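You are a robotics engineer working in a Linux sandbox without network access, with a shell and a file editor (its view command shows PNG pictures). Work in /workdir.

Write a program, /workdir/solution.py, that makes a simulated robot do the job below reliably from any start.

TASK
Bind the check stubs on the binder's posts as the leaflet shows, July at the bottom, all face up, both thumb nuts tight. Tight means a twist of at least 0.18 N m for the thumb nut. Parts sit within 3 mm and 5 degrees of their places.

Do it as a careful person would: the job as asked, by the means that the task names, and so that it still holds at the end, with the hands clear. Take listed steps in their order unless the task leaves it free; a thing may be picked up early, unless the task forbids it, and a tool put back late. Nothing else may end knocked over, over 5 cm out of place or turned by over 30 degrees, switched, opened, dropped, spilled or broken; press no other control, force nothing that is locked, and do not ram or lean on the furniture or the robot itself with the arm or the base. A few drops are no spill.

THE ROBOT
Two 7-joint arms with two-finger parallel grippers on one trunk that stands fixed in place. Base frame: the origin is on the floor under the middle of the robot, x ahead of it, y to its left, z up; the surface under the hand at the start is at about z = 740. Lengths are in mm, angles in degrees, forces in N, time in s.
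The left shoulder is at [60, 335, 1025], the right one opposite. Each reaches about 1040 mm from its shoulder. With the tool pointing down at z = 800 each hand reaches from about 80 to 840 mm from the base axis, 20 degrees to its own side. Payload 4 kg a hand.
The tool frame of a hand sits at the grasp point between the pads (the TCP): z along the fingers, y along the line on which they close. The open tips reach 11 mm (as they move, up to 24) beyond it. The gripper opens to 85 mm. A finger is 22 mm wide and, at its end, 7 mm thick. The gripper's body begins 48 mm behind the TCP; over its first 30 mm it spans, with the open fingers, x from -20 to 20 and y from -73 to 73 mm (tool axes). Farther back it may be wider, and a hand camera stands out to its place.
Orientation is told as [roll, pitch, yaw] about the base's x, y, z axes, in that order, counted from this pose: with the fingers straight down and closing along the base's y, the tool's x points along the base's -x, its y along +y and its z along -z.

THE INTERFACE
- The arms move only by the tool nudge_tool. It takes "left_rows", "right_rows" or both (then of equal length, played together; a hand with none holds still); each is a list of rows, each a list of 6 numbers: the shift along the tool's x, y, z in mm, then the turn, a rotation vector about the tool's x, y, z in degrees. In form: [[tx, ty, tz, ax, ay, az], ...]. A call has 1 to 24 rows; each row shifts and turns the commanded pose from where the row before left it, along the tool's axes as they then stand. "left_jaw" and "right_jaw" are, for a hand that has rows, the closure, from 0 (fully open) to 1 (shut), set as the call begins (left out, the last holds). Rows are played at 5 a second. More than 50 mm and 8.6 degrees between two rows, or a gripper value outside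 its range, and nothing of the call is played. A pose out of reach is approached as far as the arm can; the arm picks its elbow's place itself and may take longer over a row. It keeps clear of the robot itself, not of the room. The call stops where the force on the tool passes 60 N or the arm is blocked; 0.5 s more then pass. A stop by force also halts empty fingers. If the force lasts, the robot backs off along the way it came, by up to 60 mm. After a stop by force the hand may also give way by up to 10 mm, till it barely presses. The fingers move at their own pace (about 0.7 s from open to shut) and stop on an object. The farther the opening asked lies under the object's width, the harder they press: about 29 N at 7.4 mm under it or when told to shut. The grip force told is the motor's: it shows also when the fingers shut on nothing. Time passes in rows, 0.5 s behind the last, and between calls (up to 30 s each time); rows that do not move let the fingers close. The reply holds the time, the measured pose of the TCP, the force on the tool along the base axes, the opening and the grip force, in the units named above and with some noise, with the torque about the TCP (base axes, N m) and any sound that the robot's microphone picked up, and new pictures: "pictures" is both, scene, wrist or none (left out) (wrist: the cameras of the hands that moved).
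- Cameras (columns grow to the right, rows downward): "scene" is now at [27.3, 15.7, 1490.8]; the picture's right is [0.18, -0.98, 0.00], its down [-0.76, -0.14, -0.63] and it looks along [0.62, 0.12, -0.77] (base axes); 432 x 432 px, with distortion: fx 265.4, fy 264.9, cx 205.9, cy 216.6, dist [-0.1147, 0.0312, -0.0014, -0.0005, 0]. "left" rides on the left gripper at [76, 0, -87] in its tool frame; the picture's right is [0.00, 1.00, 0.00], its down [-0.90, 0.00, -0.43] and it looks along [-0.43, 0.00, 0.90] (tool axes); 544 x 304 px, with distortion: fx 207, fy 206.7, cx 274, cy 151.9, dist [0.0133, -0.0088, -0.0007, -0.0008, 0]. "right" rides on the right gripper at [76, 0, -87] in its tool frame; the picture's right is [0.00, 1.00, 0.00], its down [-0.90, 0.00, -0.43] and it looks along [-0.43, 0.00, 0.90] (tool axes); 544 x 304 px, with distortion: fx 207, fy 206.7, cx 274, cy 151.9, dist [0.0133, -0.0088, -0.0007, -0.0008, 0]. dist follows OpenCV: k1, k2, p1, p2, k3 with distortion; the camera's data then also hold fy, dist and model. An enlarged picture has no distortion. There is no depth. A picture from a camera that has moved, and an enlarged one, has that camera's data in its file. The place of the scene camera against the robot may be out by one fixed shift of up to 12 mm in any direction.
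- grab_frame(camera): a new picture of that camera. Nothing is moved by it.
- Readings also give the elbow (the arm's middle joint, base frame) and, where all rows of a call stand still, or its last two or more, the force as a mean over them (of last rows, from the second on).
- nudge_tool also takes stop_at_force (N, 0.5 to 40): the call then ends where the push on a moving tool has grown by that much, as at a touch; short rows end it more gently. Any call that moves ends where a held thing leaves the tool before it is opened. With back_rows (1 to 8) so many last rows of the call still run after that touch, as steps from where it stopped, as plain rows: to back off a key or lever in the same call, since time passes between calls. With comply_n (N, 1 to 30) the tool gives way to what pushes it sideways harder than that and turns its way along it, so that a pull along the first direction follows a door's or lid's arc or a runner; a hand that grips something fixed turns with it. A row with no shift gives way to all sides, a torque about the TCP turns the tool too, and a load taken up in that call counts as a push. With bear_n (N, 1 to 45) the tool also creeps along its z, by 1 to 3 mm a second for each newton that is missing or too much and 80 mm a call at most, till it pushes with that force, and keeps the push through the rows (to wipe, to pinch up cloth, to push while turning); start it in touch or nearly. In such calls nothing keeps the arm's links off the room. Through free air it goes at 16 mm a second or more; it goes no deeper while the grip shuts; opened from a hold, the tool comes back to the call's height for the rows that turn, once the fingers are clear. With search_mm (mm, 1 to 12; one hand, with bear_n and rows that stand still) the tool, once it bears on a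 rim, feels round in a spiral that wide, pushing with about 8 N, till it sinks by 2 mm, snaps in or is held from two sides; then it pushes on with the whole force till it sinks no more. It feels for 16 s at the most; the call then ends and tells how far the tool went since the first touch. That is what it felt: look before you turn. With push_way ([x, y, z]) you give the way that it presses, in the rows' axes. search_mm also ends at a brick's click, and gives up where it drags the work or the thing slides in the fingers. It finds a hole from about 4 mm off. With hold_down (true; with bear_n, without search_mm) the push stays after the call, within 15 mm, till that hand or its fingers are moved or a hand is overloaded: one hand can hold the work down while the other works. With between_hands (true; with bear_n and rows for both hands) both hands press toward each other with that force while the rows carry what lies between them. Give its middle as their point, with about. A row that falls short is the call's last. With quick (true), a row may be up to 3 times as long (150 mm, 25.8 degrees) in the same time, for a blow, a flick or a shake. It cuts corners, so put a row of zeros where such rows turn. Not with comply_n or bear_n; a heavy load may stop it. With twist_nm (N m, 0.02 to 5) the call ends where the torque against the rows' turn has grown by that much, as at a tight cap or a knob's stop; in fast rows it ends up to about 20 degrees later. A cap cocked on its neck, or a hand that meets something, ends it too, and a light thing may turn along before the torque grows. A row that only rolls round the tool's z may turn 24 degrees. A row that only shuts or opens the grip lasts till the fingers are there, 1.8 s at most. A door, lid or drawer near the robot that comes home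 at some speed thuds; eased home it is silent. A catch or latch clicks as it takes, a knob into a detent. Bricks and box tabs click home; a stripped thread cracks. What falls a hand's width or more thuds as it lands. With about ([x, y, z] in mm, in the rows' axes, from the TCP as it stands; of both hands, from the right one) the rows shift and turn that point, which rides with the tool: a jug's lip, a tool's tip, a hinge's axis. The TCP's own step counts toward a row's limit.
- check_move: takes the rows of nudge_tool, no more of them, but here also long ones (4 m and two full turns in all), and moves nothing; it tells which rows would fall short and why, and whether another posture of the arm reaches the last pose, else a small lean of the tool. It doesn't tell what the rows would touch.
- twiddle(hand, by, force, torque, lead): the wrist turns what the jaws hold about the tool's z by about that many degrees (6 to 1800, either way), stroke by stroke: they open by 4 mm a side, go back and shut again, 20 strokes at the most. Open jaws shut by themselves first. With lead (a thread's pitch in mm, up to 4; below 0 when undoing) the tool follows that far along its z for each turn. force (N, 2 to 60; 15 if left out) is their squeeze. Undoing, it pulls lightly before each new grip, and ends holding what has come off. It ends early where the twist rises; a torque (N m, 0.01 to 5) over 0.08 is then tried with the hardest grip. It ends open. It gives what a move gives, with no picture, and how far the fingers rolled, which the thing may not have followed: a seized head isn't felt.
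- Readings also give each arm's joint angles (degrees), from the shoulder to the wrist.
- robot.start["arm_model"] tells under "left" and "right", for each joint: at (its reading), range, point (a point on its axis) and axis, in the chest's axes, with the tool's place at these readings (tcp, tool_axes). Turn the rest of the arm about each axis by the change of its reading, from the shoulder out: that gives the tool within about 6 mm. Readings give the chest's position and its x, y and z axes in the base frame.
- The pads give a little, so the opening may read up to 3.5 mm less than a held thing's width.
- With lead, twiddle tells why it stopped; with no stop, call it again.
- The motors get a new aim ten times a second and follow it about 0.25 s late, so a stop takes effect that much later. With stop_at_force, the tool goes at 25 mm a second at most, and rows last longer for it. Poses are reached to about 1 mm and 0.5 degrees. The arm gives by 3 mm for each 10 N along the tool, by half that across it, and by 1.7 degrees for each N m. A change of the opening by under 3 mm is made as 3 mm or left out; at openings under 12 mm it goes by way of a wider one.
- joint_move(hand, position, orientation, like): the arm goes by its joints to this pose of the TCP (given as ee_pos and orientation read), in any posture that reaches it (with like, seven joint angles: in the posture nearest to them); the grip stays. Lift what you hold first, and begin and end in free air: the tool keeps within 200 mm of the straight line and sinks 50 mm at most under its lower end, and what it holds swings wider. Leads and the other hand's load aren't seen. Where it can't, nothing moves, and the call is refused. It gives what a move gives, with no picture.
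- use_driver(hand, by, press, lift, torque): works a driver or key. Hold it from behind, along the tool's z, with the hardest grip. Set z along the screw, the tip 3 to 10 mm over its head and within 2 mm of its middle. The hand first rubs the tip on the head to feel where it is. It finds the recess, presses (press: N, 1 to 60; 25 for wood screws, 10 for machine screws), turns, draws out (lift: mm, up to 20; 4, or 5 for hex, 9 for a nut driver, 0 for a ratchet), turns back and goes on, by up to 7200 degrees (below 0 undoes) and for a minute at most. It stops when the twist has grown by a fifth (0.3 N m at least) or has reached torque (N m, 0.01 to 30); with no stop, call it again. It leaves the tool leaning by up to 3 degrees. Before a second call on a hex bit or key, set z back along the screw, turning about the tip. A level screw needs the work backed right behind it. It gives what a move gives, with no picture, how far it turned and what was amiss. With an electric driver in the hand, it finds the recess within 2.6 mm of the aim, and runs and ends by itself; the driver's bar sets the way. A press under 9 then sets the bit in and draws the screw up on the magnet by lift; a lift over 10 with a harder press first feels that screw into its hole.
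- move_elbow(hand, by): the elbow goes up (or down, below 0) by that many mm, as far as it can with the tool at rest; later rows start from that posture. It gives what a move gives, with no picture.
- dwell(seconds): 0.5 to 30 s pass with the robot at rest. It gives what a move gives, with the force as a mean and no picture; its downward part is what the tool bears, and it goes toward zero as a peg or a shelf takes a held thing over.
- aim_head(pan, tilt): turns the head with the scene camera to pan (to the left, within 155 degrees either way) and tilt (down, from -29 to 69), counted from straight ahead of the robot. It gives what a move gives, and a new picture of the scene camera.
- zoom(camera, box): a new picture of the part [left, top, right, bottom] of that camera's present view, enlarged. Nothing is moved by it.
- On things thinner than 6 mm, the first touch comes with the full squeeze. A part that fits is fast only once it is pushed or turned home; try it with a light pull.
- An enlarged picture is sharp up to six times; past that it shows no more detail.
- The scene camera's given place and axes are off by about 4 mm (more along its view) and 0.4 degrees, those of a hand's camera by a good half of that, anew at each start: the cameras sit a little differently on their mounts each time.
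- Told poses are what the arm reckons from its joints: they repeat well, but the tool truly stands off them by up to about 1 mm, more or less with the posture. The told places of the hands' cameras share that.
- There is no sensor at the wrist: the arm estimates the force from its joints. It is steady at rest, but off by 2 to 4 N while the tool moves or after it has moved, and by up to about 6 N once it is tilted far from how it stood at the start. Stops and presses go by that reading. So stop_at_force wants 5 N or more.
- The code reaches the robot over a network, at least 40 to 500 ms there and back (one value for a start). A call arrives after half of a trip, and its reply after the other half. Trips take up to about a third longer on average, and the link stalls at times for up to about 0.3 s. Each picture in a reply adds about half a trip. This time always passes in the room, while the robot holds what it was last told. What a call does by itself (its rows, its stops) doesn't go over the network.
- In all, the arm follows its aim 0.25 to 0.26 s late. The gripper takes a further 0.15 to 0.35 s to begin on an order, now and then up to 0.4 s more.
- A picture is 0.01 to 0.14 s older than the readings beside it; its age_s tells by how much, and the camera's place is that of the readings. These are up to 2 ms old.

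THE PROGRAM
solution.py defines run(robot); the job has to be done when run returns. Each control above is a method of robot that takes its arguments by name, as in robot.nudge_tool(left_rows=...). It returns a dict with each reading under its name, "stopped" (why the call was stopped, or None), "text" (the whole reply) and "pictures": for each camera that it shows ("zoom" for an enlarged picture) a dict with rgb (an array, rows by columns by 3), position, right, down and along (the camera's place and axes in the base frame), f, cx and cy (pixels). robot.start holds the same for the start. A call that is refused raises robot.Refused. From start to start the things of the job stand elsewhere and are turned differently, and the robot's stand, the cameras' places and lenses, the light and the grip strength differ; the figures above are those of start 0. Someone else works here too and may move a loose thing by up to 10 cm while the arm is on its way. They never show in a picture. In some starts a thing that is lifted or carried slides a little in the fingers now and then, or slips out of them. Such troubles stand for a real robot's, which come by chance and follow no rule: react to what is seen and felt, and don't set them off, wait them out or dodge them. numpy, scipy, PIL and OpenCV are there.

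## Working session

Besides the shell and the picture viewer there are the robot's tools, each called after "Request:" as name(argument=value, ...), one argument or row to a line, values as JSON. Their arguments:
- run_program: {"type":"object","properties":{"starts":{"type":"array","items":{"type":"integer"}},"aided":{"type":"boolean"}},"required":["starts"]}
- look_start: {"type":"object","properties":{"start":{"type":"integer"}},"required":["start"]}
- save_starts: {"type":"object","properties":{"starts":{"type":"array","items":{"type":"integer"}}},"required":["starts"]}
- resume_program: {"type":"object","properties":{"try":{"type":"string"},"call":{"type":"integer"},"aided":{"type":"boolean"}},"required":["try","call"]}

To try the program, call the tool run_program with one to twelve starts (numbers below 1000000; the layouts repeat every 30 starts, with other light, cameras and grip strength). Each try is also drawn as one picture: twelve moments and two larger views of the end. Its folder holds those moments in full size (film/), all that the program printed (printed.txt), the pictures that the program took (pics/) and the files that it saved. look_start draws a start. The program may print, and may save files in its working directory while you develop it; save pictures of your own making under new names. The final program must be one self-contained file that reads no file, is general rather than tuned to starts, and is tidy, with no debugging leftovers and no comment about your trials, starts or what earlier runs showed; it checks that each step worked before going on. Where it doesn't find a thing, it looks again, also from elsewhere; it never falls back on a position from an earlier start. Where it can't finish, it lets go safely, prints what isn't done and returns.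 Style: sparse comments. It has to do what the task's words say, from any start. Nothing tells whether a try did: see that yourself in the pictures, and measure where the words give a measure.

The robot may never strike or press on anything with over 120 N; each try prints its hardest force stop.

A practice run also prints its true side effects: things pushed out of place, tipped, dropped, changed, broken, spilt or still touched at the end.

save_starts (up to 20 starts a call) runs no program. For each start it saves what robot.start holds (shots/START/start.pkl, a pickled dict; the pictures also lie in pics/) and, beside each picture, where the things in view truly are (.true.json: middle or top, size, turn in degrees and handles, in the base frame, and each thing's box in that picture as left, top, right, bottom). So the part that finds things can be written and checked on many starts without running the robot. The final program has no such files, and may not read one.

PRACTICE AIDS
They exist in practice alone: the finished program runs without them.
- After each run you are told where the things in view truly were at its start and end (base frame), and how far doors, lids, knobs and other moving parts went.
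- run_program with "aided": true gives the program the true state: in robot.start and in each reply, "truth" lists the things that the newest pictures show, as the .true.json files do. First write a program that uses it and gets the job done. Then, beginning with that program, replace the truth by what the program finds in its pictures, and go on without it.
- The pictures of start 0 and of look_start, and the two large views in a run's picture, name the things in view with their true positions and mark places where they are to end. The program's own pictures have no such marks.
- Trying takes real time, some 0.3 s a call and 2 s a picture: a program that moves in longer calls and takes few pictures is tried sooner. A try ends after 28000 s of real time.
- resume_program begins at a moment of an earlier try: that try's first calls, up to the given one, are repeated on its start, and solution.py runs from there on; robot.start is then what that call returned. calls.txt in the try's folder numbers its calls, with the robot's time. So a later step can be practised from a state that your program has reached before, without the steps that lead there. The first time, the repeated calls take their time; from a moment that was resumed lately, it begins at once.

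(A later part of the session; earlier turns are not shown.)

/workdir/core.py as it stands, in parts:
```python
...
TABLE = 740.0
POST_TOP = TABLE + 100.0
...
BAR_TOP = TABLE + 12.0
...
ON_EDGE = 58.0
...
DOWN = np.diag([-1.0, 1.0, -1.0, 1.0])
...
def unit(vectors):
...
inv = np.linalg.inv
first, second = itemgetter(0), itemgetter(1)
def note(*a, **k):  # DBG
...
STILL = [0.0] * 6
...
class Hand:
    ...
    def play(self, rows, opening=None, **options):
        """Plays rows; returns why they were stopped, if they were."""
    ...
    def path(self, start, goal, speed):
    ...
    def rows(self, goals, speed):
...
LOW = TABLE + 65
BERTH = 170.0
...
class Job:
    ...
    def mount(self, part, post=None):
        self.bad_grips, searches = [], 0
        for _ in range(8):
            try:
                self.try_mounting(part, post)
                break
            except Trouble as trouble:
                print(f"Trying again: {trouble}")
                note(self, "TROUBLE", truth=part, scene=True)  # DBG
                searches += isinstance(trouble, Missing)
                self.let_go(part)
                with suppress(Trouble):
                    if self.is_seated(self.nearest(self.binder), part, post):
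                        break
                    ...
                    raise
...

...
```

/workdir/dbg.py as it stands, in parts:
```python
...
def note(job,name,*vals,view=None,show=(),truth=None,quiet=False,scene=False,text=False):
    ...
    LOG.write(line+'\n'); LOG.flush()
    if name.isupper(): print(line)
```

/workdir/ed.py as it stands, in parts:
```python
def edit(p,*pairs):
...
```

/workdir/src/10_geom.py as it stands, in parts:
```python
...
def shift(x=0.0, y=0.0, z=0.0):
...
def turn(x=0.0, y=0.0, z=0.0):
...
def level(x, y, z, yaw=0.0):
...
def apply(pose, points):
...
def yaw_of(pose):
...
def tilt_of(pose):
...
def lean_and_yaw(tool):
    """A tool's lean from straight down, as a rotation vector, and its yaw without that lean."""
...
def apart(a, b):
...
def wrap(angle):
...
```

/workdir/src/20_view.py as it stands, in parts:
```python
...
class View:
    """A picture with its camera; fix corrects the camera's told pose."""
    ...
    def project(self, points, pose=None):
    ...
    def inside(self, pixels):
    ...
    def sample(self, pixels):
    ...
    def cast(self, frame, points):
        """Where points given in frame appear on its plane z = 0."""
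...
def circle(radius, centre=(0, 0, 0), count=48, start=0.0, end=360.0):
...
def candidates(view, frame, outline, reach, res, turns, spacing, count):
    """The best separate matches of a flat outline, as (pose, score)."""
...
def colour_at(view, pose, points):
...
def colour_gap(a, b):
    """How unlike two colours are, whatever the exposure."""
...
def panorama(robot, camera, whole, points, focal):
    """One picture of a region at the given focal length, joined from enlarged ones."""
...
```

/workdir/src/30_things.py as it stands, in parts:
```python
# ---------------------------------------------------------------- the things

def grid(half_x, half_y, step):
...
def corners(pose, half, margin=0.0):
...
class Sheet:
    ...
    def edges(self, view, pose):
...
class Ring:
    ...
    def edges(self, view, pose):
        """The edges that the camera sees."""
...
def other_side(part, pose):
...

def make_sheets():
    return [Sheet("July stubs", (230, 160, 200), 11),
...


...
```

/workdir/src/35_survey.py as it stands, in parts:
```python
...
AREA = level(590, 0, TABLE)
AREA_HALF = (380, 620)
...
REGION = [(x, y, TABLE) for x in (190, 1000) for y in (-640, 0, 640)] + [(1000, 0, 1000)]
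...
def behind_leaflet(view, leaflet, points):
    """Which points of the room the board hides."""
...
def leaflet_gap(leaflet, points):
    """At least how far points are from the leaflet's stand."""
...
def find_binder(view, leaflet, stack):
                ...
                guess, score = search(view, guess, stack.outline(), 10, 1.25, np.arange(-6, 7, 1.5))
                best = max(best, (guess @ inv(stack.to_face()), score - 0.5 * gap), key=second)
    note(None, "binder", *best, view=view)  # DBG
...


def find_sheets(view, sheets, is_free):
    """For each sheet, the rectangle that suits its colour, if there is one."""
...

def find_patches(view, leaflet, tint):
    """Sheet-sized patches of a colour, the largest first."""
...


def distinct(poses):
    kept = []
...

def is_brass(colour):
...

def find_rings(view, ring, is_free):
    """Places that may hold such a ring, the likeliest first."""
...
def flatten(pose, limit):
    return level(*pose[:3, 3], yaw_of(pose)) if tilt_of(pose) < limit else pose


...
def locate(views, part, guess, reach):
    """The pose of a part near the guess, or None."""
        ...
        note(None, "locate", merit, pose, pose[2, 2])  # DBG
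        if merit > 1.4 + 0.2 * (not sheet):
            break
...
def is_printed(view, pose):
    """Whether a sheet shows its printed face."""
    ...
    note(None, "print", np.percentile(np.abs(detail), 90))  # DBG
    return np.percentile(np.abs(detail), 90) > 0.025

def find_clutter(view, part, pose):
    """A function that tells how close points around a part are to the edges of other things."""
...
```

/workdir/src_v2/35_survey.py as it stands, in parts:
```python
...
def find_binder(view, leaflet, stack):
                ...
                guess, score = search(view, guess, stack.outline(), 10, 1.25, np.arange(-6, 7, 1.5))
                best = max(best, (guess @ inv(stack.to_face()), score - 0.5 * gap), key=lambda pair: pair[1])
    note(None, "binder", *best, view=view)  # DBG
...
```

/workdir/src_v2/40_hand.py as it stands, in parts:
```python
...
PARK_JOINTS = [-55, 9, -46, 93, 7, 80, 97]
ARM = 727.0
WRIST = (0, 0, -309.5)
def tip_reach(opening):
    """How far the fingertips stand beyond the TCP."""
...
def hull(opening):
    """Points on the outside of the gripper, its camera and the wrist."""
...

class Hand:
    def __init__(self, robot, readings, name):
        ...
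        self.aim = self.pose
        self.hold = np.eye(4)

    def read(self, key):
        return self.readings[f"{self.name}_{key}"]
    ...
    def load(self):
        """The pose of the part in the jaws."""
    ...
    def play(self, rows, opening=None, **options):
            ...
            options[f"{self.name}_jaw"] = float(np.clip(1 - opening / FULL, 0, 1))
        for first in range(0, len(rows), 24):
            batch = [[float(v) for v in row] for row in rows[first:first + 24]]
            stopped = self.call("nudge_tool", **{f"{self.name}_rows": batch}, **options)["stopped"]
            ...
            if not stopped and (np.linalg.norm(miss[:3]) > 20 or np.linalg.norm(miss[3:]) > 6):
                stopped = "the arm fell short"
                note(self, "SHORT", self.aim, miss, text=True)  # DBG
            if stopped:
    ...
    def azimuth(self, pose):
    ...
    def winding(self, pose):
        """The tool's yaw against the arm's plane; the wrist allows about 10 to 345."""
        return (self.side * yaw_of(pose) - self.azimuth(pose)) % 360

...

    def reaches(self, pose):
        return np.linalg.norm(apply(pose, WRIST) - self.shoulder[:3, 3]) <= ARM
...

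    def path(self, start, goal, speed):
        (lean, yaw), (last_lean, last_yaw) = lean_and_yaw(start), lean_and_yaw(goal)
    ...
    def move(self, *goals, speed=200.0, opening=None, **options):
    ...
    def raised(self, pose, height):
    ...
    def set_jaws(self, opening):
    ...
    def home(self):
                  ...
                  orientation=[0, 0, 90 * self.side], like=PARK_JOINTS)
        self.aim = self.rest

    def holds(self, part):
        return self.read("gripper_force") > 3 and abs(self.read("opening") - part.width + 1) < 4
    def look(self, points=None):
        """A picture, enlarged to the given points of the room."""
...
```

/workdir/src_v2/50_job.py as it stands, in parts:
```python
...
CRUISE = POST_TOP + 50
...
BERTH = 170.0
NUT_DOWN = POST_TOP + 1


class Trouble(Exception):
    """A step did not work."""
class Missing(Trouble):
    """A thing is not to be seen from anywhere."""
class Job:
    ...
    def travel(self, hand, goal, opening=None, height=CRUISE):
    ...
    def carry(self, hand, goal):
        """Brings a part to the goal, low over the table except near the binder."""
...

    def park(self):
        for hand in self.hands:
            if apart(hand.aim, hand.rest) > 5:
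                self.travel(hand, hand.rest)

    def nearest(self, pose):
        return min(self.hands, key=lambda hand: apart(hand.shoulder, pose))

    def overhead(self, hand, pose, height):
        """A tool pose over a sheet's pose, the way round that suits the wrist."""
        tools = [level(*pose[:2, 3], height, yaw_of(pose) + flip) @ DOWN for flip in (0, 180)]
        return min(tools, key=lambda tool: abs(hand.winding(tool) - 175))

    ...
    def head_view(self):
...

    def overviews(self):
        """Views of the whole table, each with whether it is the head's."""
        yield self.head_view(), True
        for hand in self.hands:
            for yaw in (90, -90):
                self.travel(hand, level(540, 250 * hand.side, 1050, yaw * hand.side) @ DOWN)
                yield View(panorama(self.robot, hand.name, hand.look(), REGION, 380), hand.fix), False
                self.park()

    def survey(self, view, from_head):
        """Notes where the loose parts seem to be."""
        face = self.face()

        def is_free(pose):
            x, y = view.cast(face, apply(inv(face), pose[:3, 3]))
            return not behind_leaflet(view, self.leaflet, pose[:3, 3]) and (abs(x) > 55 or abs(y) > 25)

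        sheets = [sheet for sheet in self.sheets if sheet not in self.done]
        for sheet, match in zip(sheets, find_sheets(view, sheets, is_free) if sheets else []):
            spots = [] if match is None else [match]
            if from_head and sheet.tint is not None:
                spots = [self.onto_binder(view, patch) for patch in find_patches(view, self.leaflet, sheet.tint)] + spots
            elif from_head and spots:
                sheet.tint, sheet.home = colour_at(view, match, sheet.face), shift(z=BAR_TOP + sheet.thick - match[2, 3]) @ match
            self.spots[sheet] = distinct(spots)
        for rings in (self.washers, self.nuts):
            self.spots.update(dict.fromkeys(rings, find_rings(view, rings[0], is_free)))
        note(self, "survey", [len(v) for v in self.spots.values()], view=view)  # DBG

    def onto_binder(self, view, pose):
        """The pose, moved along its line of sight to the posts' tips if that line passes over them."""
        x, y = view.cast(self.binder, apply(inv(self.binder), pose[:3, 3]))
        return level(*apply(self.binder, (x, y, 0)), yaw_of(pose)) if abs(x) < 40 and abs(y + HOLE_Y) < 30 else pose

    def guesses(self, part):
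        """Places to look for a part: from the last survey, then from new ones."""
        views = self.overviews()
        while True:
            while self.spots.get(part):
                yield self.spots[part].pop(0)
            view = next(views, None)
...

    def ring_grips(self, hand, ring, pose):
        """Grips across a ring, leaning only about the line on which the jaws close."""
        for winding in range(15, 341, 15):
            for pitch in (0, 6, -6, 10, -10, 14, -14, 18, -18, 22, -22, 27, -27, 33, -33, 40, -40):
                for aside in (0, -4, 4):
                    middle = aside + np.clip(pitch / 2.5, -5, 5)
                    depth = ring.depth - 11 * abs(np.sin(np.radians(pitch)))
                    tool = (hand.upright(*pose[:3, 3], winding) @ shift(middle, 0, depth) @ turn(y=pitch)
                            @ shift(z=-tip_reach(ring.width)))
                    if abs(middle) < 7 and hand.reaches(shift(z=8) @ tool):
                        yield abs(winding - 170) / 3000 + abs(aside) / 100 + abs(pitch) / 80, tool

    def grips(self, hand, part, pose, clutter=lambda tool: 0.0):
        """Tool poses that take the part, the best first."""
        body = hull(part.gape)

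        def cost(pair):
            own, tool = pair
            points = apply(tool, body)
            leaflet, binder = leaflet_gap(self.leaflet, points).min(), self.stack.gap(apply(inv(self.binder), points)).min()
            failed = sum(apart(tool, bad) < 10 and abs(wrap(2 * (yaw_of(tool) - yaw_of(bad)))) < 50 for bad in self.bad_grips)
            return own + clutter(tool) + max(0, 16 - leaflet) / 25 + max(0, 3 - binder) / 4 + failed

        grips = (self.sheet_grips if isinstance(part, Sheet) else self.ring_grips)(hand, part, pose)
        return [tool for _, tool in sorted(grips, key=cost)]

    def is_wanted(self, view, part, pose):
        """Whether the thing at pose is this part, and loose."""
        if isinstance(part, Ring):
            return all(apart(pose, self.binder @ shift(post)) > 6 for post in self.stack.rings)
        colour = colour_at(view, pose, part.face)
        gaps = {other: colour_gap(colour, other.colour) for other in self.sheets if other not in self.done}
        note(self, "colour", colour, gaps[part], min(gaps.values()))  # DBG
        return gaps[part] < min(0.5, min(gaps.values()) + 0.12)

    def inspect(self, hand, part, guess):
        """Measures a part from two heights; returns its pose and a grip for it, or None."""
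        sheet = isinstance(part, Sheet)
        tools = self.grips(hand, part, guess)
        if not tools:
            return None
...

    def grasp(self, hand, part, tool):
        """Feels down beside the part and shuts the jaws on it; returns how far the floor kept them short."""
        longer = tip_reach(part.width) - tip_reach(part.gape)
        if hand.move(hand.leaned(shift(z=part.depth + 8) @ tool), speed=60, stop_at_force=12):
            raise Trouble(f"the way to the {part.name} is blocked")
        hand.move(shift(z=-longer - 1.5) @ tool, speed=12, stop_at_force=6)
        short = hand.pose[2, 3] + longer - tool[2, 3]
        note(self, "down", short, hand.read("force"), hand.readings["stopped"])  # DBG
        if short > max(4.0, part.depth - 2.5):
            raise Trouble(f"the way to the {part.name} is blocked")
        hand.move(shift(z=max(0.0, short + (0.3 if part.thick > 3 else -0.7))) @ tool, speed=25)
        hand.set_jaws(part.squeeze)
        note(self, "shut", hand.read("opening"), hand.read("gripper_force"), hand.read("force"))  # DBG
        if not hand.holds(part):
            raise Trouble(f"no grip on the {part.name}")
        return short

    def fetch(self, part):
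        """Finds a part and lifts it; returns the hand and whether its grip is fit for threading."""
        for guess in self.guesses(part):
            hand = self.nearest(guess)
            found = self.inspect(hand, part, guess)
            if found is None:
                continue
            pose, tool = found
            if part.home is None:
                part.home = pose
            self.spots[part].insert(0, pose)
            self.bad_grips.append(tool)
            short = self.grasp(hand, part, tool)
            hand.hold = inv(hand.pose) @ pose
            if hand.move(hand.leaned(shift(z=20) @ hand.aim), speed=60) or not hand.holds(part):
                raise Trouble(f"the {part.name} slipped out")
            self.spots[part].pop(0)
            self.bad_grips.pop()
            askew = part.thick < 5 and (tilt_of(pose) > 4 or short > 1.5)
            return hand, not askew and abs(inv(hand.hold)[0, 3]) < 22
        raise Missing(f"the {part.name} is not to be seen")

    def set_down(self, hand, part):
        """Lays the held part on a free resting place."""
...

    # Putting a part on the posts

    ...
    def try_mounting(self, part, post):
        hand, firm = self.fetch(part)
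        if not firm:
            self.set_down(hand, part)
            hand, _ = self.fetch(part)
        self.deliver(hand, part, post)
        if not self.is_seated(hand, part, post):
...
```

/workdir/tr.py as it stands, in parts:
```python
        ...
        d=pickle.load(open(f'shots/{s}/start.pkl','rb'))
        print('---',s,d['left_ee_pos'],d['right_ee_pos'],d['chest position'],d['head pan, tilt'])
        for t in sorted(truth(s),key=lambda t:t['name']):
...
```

View /workdir/pics/a.png

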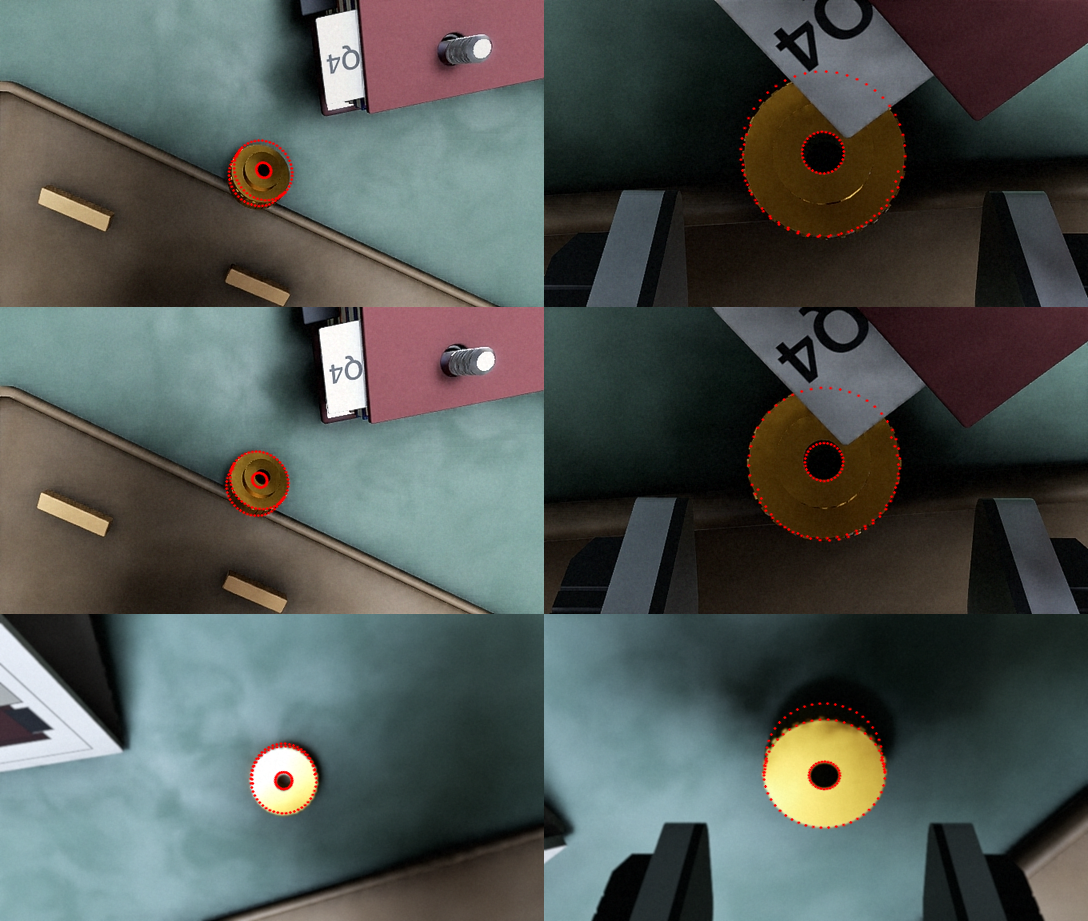

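```bash
cd /workdir && python - <<'E'
from ed import edit
edit('35_survey.py',
('if merit > 1.4 + 0.2 * (not sheet):','if merit > (1.4 if sheet else 1.52):'),
('return np.percentile(np.abs(detail), 90) > 0.025','return np.percentile(np.abs(detail), 90) > 0.06'),
(('def find_patches','def distinct'),'''def find_patches(view, leaflet, part):
    """Patches of a part's colour and size, the likeliest first."""
    sheet = isinstance(part, Sheet)
    res, size = (2.5, 6000) if sheet else (1.25, 3.3 * part.half[0] ** 2)
    points = apply(shift(z=18) @ AREA, grid(*AREA_HALF, res)).reshape(int(2 * AREA_HALF[1] / res) + 1, -1, 3)
    pixels = view.project(points)
    gap = colour_gap(view.sample(pixels), part.tint) / (2.5 if is_brass(part.tint) and not sheet else 1.0)
    gap += ~view.inside(pixels) | behind_leaflet(view, leaflet, points)
    found = []
    for limit in (0.1, 0.15, 0.21):
        labels, _ = ndimage.label(ndimage.binary_opening(ndimage.binary_closing(gap < limit), iterations=2))
        shares = np.bincount(labels.ravel()) * res ** 2 / size
        for label in np.flatnonzero((shares > 0.2) & (shares < 1.9)):
            middle, (length, width), yaw = cv2.minAreaRect(points[labels == label][:, :2].astype(np.float32))
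            if max(length, width) < 2 * part.half[0] + 22:
                pose = level(*middle, TABLE + 18, yaw + 90 * (length < width))
                found.append((limit + 0.3 * abs(shares[label] - 1), pose))
    return distinct(pose for _, pose in sorted(found, key=first))


'''),
(('def find_rings','# -----------'),'''def find_rings(view, ring, plane, reach):
    """Circles that may be such a ring lying on the plane, the likeliest first."""
    return [pose for pose, score in candidates(view, plane @ shift(z=ring.thick), ring.outline, reach, 1.0, (0,), 8, 80)
            if score > 0.45 and is_brass(colour_at(view, pose, ring.face)) == is_brass(ring.colour)]


'''))
edit('40_hand.py',
('ARM = 727.0','ARM = (275.0, 727.0)'),
('''        self.hold = np.eye(4)
''','''        self.hold = np.eye(4)
        self.stuck = False
'''),
('''                stopped = "the arm fell short"
''','''                stopped, self.stuck = "the arm fell short", True
'''),
('(self.side * yaw_of(pose) - self.azimuth(pose)) % 360','(self.side * lean_and_yaw(pose)[1] - self.azimuth(pose)) % 360'),
(('    def reaches','    def path'),'''    def stretch(self, pose):
        return np.linalg.norm(apply(pose, WRIST) - self.shoulder[:3, 3])

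    def reaches(self, pose):
        return ARM[0] <= self.stretch(pose) <= ARM[1]

    def leaned(self, pose, pivot=None):
        """The pose, leant toward the shoulder or away from it as far as the arm's length asks."""
        pivot = shift(*(pose if pivot is None else pivot)[:3, 3]) @ turn(z=self.side * self.azimuth(pose))
        for angle in np.arange(0, 60, 0.5) * np.sign(np.mean(ARM) - self.stretch(pose)):
            leaning = pivot @ turn(y=angle) @ inv(pivot) @ pose
            if self.reaches(leaning):
                break
        return leaning

'''),
('''        self.aim = self.rest

''','''        self.aim, self.stuck = self.rest, False

'''),
('for first in range(0, len(rows), 24):','for start in range(0, len(rows), 24):'),('rows[first:first + 24]','rows[start:start + 24]'))
edit('50_job.py',
('''NUT_DOWN = POST_TOP + 1
''','''NUT_DOWN = POST_TOP + 1
MEETING = shift(430, 0, 935)
'''),
(('    def park(self):','    def nearest'),'''    def park(self):
        for hand in self.hands:
            if apart(hand.aim, hand.rest) > 5:
                self.travel(hand, hand.rest)

    def unwind(self, hand):
        """Brings an arm that has run into the end of a joint back to its usual posture."""
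        with suppress(Trouble):
            self.travel(hand, shift(*hand.rest[:3, 3] - hand.aim[:3, 3]) @ hand.aim, height=CRUISE + 80)
        hand.home()

'''),
(('    def overviews','    def guesses'),'''    def overviews(self):
        """Views of the whole table, each with whether it is the head's."""
        yield self.head_view(), True
        stands = [(hand, level(540, 250 * hand.side, 1050, yaw * hand.side) @ DOWN) for hand in self.hands for yaw in (90, -90)]
        if self.binder is not None:
            hand = self.nearest(self.binder)
            stands.insert(0, (hand, level(*self.face()[:2, 3], 1010, 180) @ DOWN))
        for hand, stand in stands:
            self.travel(hand, stand)
            yield View(panorama(self.robot, hand.name, hand.look(), REGION, 380), hand.fix), False
            self.park()

    def survey(self, view, from_head):
        """Notes where the loose parts seem to be."""
        face = self.face()

        def is_free(pose):
            x, y = view.cast(face, apply(inv(face), pose[:3, 3]))
            return not behind_leaflet(view, self.leaflet, pose[:3, 3]) and (abs(x) > 60 or abs(y) > 27)

        def onto_stack(pose, height):
            plane = shift(z=height - face[2, 3]) @ face
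            x, y = view.cast(plane, apply(inv(plane), pose[:3, 3]))
            return level(*apply(plane, (x, y, 0)), yaw_of(pose)) if abs(x) < 60 and abs(y) < 30 else pose

        sheets = [sheet for sheet in self.sheets if sheet not in self.done]
        for sheet, match in zip(sheets, find_sheets(view, sheets, is_free) if sheets else []):
            spots = [] if match is None else [match]
            if from_head and sheet.tint is not None:
                spots = [onto_stack(patch, POST_TOP) for patch in find_patches(view, self.leaflet, sheet)[:3]] + spots
            elif from_head and spots:
                sheet.tint = colour_at(view, match, sheet.face)
                sheet.home = level(*match[:2, 3], BAR_TOP, yaw_of(match))
            self.spots[sheet] = distinct(spots)
        for rings in (self.washers, self.nuts) if not sheets else ():
            ring = rings[0]
            spots = list(filter(is_free, find_rings(view, ring, shift(z=2) @ AREA, AREA_HALF)))[:3]
            spots += find_rings(view, ring, face, (62, 26))[:3]
            spots += [onto_stack(patch, face[2, 3] + ring.thick) for patch in find_patches(view, self.leaflet, ring)[:4]]
            self.spots.update(dict.fromkeys(rings, distinct(filter(self.is_loose, spots))))
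        note(self, "survey", [len(v) for v in self.spots.values()], [p[:3, 3] for r in (self.washers[0], self.nuts[0]) for p in self.spots.get(r, [])], view=view)  # DBG

    def is_loose(self, pose):
        return all(apart(pose, self.binder @ shift(post)) > 12 for post in self.stack.rings)

'''),
(('    def ring_grips','    def grasp'),'''    def ring_grips(self, hand, ring, pose):
        """Grips across a ring, leaning only about the line on which the jaws close."""
        on_edge = tilt_of(pose) > ON_EDGE
        ways = []
        for pitch in (0, 6, -6, 10, -10, 14, -14, 18, -18, 22, -22, 27, -27, 33, -33, 40, -40):
            for aside in (0, -3, 3, -5.5, 5.5):
                middle = aside + np.clip(pitch / 2.5, -5, 5)
                depth = ring.depth - ring.thick / 2 - 11 * abs(np.sin(np.radians(pitch)))
                if abs(middle) < 7:
                    ways.append((abs(aside) / 100 + abs(pitch) / 80,
                                 shift(middle, 0, depth) @ turn(y=pitch) @ shift(z=-tip_reach(ring.width))))
        for winding in range(15, 341, 5):
            upright = hand.upright(*apply(pose, (0, 0, -ring.thick / 2)), winding)
            x, y, z = pose[:3, 2] @ upright[:3, :3]
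            square = upright if on_edge else upright @ turn(y=np.degrees(np.arctan(x / z)))
            for cost, way in ways if abs(y) < 0.2 else ():
                if hand.reaches(shift(z=8) @ square @ way):
                    yield cost + abs(winding - 170) / 3000 + 3 * abs(y) + 0.3 * (on_edge and x < 0), square @ way

    def room(self, points):
        """At least how far points are from the stack and the leaflet."""
        return min(self.stack.gap(apply(inv(self.binder), points)).min(), leaflet_gap(self.leaflet, points).min() - 8)

    def crowding(self, tool, body):
        points = apply(tool, body)
        return max(0, 4 - self.room(points)) / 4 + max(0, TABLE + 25 - points[body[:, 2] < -40, 2].min()) / 10

    def best_grip(self, hand, part, pose, clutter=None):
        """The tool pose that takes the part best, or None."""
        body, tips = hull(part.gape), fingertips(part.gape)
        grips = (self.sheet_grips if isinstance(part, Sheet) else self.ring_grips)(hand, part, pose)
        best = (np.inf, None)
        for cost, tool in sorted(grips, key=first):
            if cost > best[0]:
                break
            sight = np.linspace(pose[:3, 3], apply(shift(z=40) @ tool @ hand.mount, (0, 0, 0)), 20)[4:]
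            cost += self.crowding(tool, body) + max(0, 14 - self.room(sight)) / 25
            cost += sum(np.exp(-(apart(tool, bad) / 5) ** 2) for bad in self.bad_grips if abs(tool[:3, 1] @ bad[:3, 1]) > 0.96)
            if clutter:
                cost += 2.5 * clutter(apply(tool, tips)) + abs(wrap(yaw_of(tool) - yaw_of(hand.aim))) / 1500
            best = min(best, (cost, tool), key=first)
        return best[1]

    def is_wanted(self, view, part, pose):
        """Whether the thing at pose is this part, and loose."""
        if isinstance(part, Ring):
            return self.is_loose(pose) or pose[2, 3] < self.stack.height
        colour = colour_at(view, pose, part.face)
        gaps = {other: colour_gap(colour, other.colour) for other in self.sheets if other not in self.done}
        note(self, "colour", colour, gaps[part], min(gaps.values()))  # DBG
        return gaps[part] < min(0.5, min(gaps.values()) + 0.12)

    def inspect(self, hand, part, guess):
        """Measures a part from two heights; returns its pose and a grip for it, or None."""
        sheet = isinstance(part, Sheet)
        tool = self.best_grip(hand, part, guess)
        if tool is None:
            return None
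        self.travel(hand, hand.raised(shift(z=110) @ tool @ shift(0 if sheet else -35), CRUISE - 10), part.gape)
        far = hand.look(corners(guess, part.half, 35))
        rough = locate([far], part, guess, 34)
        note(self, "far " + part.name, rough, view=far, show=[(guess, part.outline) if rough is None else (rough, part.edges(far, rough))])  # DBG
        if rough is None or not self.is_wanted(far, part, rough):
            return None
        pose = flatten(rough, 3 if sheet else 18)
        clutter = find_clutter(far, part, pose)
        tool = self.best_grip(hand, part, pose, clutter)
        if tool is None:
            return None
        failures = sum(apart(bad, pose) < part.half[0] for bad in self.bad_grips)
        if self.room(apply(tool, hull(part.gape))) < -1 or failures >= 2:
            self.drag(hand, part, pose, tool)
            raise Trouble(f"the {part.name} was hemmed in")
        self.travel(hand, shift(z=40) @ tool, height=hand.aim[2, 3])
        near = hand.look(corners(pose, part.half, 12))
        pose = locate([far, near], part, rough, 10)
        note(self, "near", pose, view=near, show=[] if pose is None else [(pose, part.edges(near, pose))], truth=part)  # DBG
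        if pose is None or not TABLE - 4 < apply(pose, (0, 0, -part.thick / 2))[2] < POST_TOP + 25:
            return None
        pose = flatten(pose, 3 if sheet else 8)
        if sheet and not is_printed(near, pose) and not is_printed(far, pose):
            pose = other_side(part, pose)
        return pose, self.best_grip(hand, part, upper_side(part, pose), clutter)

    def drag(self, hand, part, pose, grip):
        """Slides a part to where the jaws have room for it, with the fingertips pressed on it."""
        pose = upper_side(part, pose)
        clutter = find_clutter(hand.look(), part, pose)
        rim, body, tips = apply(pose, part.border[:, 0]), hull(part.gape), fingertips(part.gape)
        grip = shift(*pose[:2, 3] - grip[:2, 3]) @ grip

        def step_cost(step):
            swept = np.concatenate([rim + share * step for share in (0.25, 0.5, 0.75, 1.0)])
            return (self.crowding(shift(*step) @ grip, 1.15 * body) + 2.5 * clutter(apply(shift(*step) @ grip, tips))
                    + 5 * clutter(swept) + max(0, min(0, self.room(rim)) - self.room(swept))
                    + np.linalg.norm(step) / 150 + max(0, 310 - pose[0, 3] - step[0]) / 10)

        def press_cost(tool):
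            return self.crowding(tool, hull(0.0)) + apart(tool, pose) / 60 + abs(hand.winding(tool) - 175) / 1000

        step = min(np.concatenate([circle(length, count=24)[:, 0] for length in (20, 35, 50, 70, 90)]), key=step_cost)
        points = apply(pose, grid(0.4 * part.half[0], 0.4 * part.half[1], 0.4 * part.half[1]))
        press = min((hand.leaned(hand.upright(*point, winding)) @ shift(z=-tip_reach(0.0))
                     for point in points for winding in range(25, 326, 15)), key=press_cost)
        self.travel(hand, shift(z=30) @ press, 0.0)
        hand.move(shift(z=-20) @ press, speed=15, stop_at_force=5)
        note(self, "drag", pose, step, press, hand.pose[2, 3] - press[2, 3])  # DBG
        hand.move(hand.leaned(shift(*step) @ hand.aim), speed=25, bear_n=5)
        note(self, "dragged", hand.pose, hand.read("force"), hand.readings["stopped"])  # DBG
        self.bad_grips = []
        self.spots[part].insert(0, level(*pose[:3, 3] + step, yaw_of(pose)))

'''),
(('    def grasp','    # Putting a part on'),'''    def grasp(self, hand, part, tool):
        """Feels down beside the part and shuts the jaws on it; returns how far the floor kept them short."""
        longer = tip_reach(part.width) - tip_reach(part.gape)
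        doubt = 0.0 if isinstance(part, Sheet) else 3.0
        if hand.move(hand.leaned(shift(z=part.depth + 8) @ tool), speed=60, stop_at_force=12):
            raise Trouble(f"the way to the {part.name} is blocked")
        hand.move(shift(z=-longer - 1.5 - doubt) @ tool, speed=12, stop_at_force=6)
        short = hand.pose[2, 3] + longer - tool[2, 3]
        note(self, "down", short, hand.read("force"), hand.readings["stopped"])  # DBG
        if short > max(4.0, part.depth - 2.5):
            raise Trouble(f"the way to the {part.name} is blocked")
        hand.move(shift(z=max(-doubt, short + (0.3 if part.thick > 3 else -0.7))) @ tool, speed=25)
        hand.set_jaws(part.squeeze)
        note(self, "shut", hand.read("opening"), hand.read("gripper_force"), hand.read("force"))  # DBG
        if not hand.holds(part):
            raise Trouble(f"no grip on the {part.name}")
        return short

    def fetch(self, part):
        """Finds a part and lifts it; returns the hand and whether its grip is fit for threading."""
        for guess in self.guesses(part):
            hand = self.nearest(guess)
            pose, tool = self.inspect(hand, part, guess) or (None, None)
            if tool is None:
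                continue
            self.spots[part].insert(0, level(*pose[:3, 3], yaw_of(pose)))
            self.bad_grips.append(tool)
            short = self.grasp(hand, part, tool)
            hand.hold = inv(hand.pose) @ upper_side(part, pose)
            if hand.move(hand.leaned(shift(z=20) @ hand.aim), speed=60) or not hand.holds(part):
                raise Trouble(f"the {part.name} slipped out")
            self.spots[part].pop(0)
            self.bad_grips.pop()
            if tilt_of(pose) > ON_EDGE:
                # Laid down leaning, a ring that stood on its edge falls flat.
                hand.hold = shift(z=tip_reach(part.width) - 5) @ turn(y=-42) @ DOWN @ shift(z=part.thick / 2)
                return hand, False
            if pose[2, 2] < 0:
                return self.turn_over(hand, part), False
            askew = tilt_of(pose) > 4 and part.thick != 11 or part.thick < 5 and short > 1.5
            return hand, not askew and abs(inv(hand.hold)[0, 3]) < 22
        raise Missing(f"the {part.name} is not to be seen")

    def turn_over(self, hand, part):
        """Passes the held part to the other hand, which takes it from behind; returns that hand."""
        sheet = isinstance(part, Sheet)
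        other = self.hands[hand is self.hands[0]]
        grip = inv(hand.hold)
        self.travel(hand, hand.upright(*MEETING[:3, 3] + (0, 120 * hand.side, 0), 180 + 30))
        if hand.move(MEETING @ turn(x=-90 * hand.side) @ turn(z=180 - yaw_of(grip)) @ grip) or not hand.holds(part):
            raise Trouble(f"the {part.name} slipped out")
        back = other_side(part, hand.load)
        aside, depth = (np.copysign(30, grip[0, 3]), part.depth) if sheet else (0, 7)
        tools = [back @ level(aside, 0, -depth, spin) @ DOWN @ shift(z=-tip_reach(part.width))
                 for spin in ((0, 180) if sheet else (90 - yaw_of(grip), 270 - yaw_of(grip)))]
        tool = max(tools, key=lambda tool: tool[0 if sheet else 2, 0])
        if other.move(tool @ shift(z=-60), opening=part.width + 20) or other.move(tool, speed=25, stop_at_force=10):
            other.move(tool @ shift(z=-60))
            raise Trouble(f"the other hand does not get at the {part.name}")
        other.set_jaws(part.squeeze)
        note(self, "handed", other.read("opening"), other.read("force"), hand.read("opening"), hand.read("force"), view=View(self.robot.grab_frame(camera="scene")["pictures"]["scene"]))  # DBG
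        giver, taker = (hand, other) if other.holds(part) else (other, hand)
        giver.set_jaws(part.width + 20)
        giver.move(giver.aim @ shift(z=-60), giver.rest)
        other.hold = inv(other.pose) @ back
        taker.move(taker.upright(*MEETING[:3, 3] + (0, 120 * taker.side, 0), 180 + 30))
        if not other.holds(part):
            raise Trouble(f"the other hand did not get the {part.name}")
        return other

    def set_down(self, hand, part):
        """Lays the held part on a resting place that is free: a sheet on the bars, a ring between them."""
        sheet = isinstance(part, Sheet)
        homes = [other.home for other in self.sheets if other.home is not None and (other is part or other in self.done)]
        places = [home @ level(0, 0, part.thick - 8 * (not sheet), spin)
                  for home in homes for spin in range(0, 360, 180 if sheet else 15)]
        grip = inv(hand.hold)

        def cost(place):
            tool = place @ grip
            return (apart(tool, hand.aim) + abs(hand.winding(tool) - hand.winding(hand.aim)) / 4
                    + 1000 * (not hand.reaches(tool) or abs(hand.winding(tool) - 175) > 160)
                    + 300 * self.crowding(tool, hull(part.gape)))

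        place = min(places, key=cost)
        self.carry(hand, shift(z=30) @ place @ grip)
        hand.move(hand.leaned(shift(z=0.5) @ place @ grip), speed=20, stop_at_force=8)
        hand.set_jaws(part.gape)
        self.spots[part].insert(0, place)
        note(self, "set down", place, hand.pose, hand.read("force"))  # DBG

    def let_go(self, part):
        """Frees the jaws and lifts them clear."""
        for hand in self.hands:
            if hand.holds(part) and hand.load[2, 3] > TABLE + 30:
                with suppress(Trouble):
                    self.set_down(hand, part)
            if apart(hand.aim, hand.rest) > 5:
                if hand.read("gripper_force") > 3 and hand.read("opening") > 3:
                    hand.set_jaws(part.gape)
                hand.move(hand.raised(hand.aim, CRUISE))
            if hand.stuck:
                self.unwind(hand)

'''),
('''        if not firm:
            self.set_down(hand, part)
            hand, _ = self.fetch(part)
''','''        for _ in range(2):
            if not firm:
                self.set_down(hand, part)
                hand, firm = self.fetch(part)
'''),
('key=lambda pair: pair[1]','key=second'))
edit('40_hand.py',('class Hand:','''def fingertips(opening):
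    """Points on the fingers' ends and a little way up, with a margin."""
    tip = grid(12, 4.5, 1.5) + (0, opening / 2 + 3.5, tip_reach(opening))
    tips = np.r_[tip, tip * (1, -1, 1)]
    return np.r_[tips, tips - (0, 0, 8)]


class Hand:'''))
edit('30_things.py',('def make_sheets','''def upper_side(part, pose):
    """The pose of the side that is turned up."""
    return other_side(part, pose) if pose[2, 2] < -np.cos(np.radians(ON_EDGE)) else pose


def make_sheets'''))
edit('35_survey.py',('''    return level(*pose[:3, 3], yaw_of(pose)) if tilt_of(pose) < limit else pose
''','''    if tilt_of(pose) >= limit:
        return pose
    return level(*pose[:3, 3], yaw_of(pose)) @ (DOWN if pose[2, 2] < 0 else np.eye(4))
'''))
E
python build.py && python -c "import core"
```

```text
(no output)
```

```bash
cd /workdir && python - <<'E'
from ed import edit
edit('35_survey.py',('< 2 * part.half[0] + 22','< 2 * part.half[0] + 35'))
edit('50_job.py',
('MEETING = shift(430, 0, 935)\n','MEETING = shift(430, 0, 935)\nTRIES = 10\n'),
('''        self.bad_grips, searches = [], 0
        for _ in range(8):''','''        self.bad_grips, searches = [], 0
        for _ in range(TRIES):'''),
('distinct(filter(self.is_loose, spots))','distinct(spot for spot in spots if self.is_loose(ring, spot))'),
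('''    def is_loose(self, pose):
        return all(apart(pose, self.binder @ shift(post)) > 12 for post in self.stack.rings)
''','''    def is_loose(self, ring, pose):
        return all(apart(pose, self.binder @ shift(post)) > 12
                   for post, other in self.stack.rings.items() if other.thick >= ring.thick)
'''),
('return self.is_loose(pose) or pose[2, 3] < self.stack.height','return self.is_loose(part, pose)'),
('''        self.travel(hand, hand.raised(shift(z=110) @ tool @ shift(0 if sheet else -35), CRUISE - 10), part.gape)
''','''        stand = hand.raised(shift(z=110) @ tool @ shift(0 if sheet else -35), CRUISE - 10)
        if self.room(apply(stand, hull(part.gape))) < -8:
            return None
        self.travel(hand, stand, part.gape)
'''),
('''< -1 or failures >= 2:''','''< -1 or failures >= 2 or sheet and abs(pose[2, 1]) > 0.6:'''),
('''            if tilt_of(pose) > ON_EDGE:
''','''            if isinstance(part, Ring) and tilt_of(pose) > ON_EDGE:
'''),
('turn(y=-42)','turn(y=-57)'))
s=open('dbg.py').read().replace("    if name.isupper(): print(line)\n","")
open('dbg.py','w').write(s)
E
cat > inject.py <<'E'
"""dev only: drop parts on purpose"""
import core, numpy as np, zlib, builtins
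from core import *
def arm(robot,plan,tighten=False):
    """plan(rng, part) -> list of mishaps"""
    rng=np.random.default_rng(zlib.crc32(repr(robot.start['left_ee_pos']).encode()+robot.start['pictures']['scene']['rgb'][:9].tobytes()))
    deliver,mount=Job.deliver,Job.mount
    core.TRIES=16
    st={'todo':[],'job':None}
    core.print=lambda *a: core.note(st['job'],'PRINT',*a)
    if not tighten: Job.tighten=lambda s,p:None
    def my_mount(self,part,post=None):
        st['job']=self; st['todo']=list(plan(rng,part)); st['did']=[]
        t0=self.hands[0].readings['t']
        try:
            mount(self,part,post)
            if st['did']: builtins.print('ok',part.name[:6],*st['did'],int(self.hands[0].readings['t']-t0))
        except Trouble as t:
            builtins.print('GAVE UP',part.name[:6],*st['did'],t); core.note(self,'GAVEUP',truth=part,scene=True); self.done.append(part)
    def my_deliver(self,hand,part,post):
        if not st['todo']: return deliver(self,hand,part,post)
        kind=st['todo'].pop(0); st['did'].append(kind)
        core.note(self,'INJECT',part.name,kind)
        seat=self.seat(hand,part,post); sheet=isinstance(part,Sheet)
        tool=shift(z=32)@self.binder@seat@inv(hand.hold)
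        goal=hand.leaned(shift(*self.binder[:3,1]*-45*sheet)@tool@shift(-35))
        def drop(rows=None):
            hand.play([STILL]*3 if rows is None else rows,part.width+7); hand.play([STILL]*3,part.squeeze)
        if kind=='flip':
            hand=self.turn_over(hand,part); self.set_down(hand,part)
        elif kind=='edge':
            hand.hold=hand.hold@shift(z=-7)@turn(z=-yaw_of(hand.hold))@turn(y=0)@shift(z=7)
            home=self.sheets[int(rng.integers(9))].home
            self.travel(hand,hand.upright(*home[:2,3],830,180))
            t=hand.upright(*home[:2,3],762,180)@turn(y=-68*rng.choice([1]))@shift(z=-18)
            s=t if t[2,0]>0 else hand.upright(*home[:2,3],762,180)@turn(y=68)@shift(z=-18)
            hand.move(shift(z=40)@s); hand.move(s,speed=20,stop_at_force=6); drop()
        elif kind=='way':
            start=hand.aim; share=rng.uniform(0.1,1.0)
            stop=shift(*(goal[:2,3]-start[:2,3])*(share-1))@goal
            if apart(stop,self.face())>BERTH: stop=shift(z=LOW-stop[2,3])@stop
            step=np.r_[unit(goal[:2,3]-start[:2,3]),0]*min(60,apart(goal,stop))
            self.carry(hand,stop)
            drop(hand.rows([hand.leaned(shift(*step)@hand.aim)],100))
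        elif kind=='near':
            a=rng.uniform(0,6.28); r=rng.uniform(45,95)
            self.carry(hand,shift(*self.face()[:2,3]+r*np.array([np.cos(a),np.sin(a)])-goal[:2,3])@goal); drop()
        elif kind=='sight':
            self.carry(hand,goal); drop()
        elif kind=='beside':
            off=rng.choice([-1,1])*(37+part.half[1])
            p=self.face()@shift(rng.uniform(-30,30),off)
            self.carry(hand,shift(*p[:2,3]-(tool@hand.hold)[:2,3],-20)@tool); drop()
        raise Trouble('injected')
    Job.deliver,Job.mount=my_deliver,my_mount
E
cat > solution.py <<'E'
import sys; sys.path.insert(0,'/workdir')
import core, inject
def plan(rng,part):
    n=part.name
    if 'July' in n: return ['flip']
    if 'third' in n: return [rng.choice(['flip','beside'])]
    if 'Nov' in n: return ['beside']
    if 'cover' in n: return [rng.choice(['near','sight'])]
    if 'washer' in n: return [rng.choice(['beside','near','way'])]
    if 'nut' in n: return [rng.choice(['flip','edge','near'])]
    return []
def run(robot):
    inject.arm(robot,plan,tighten=True)
    core.run(robot)
E
python build.py && python -c "import solution"
```

```text
(no output)
```

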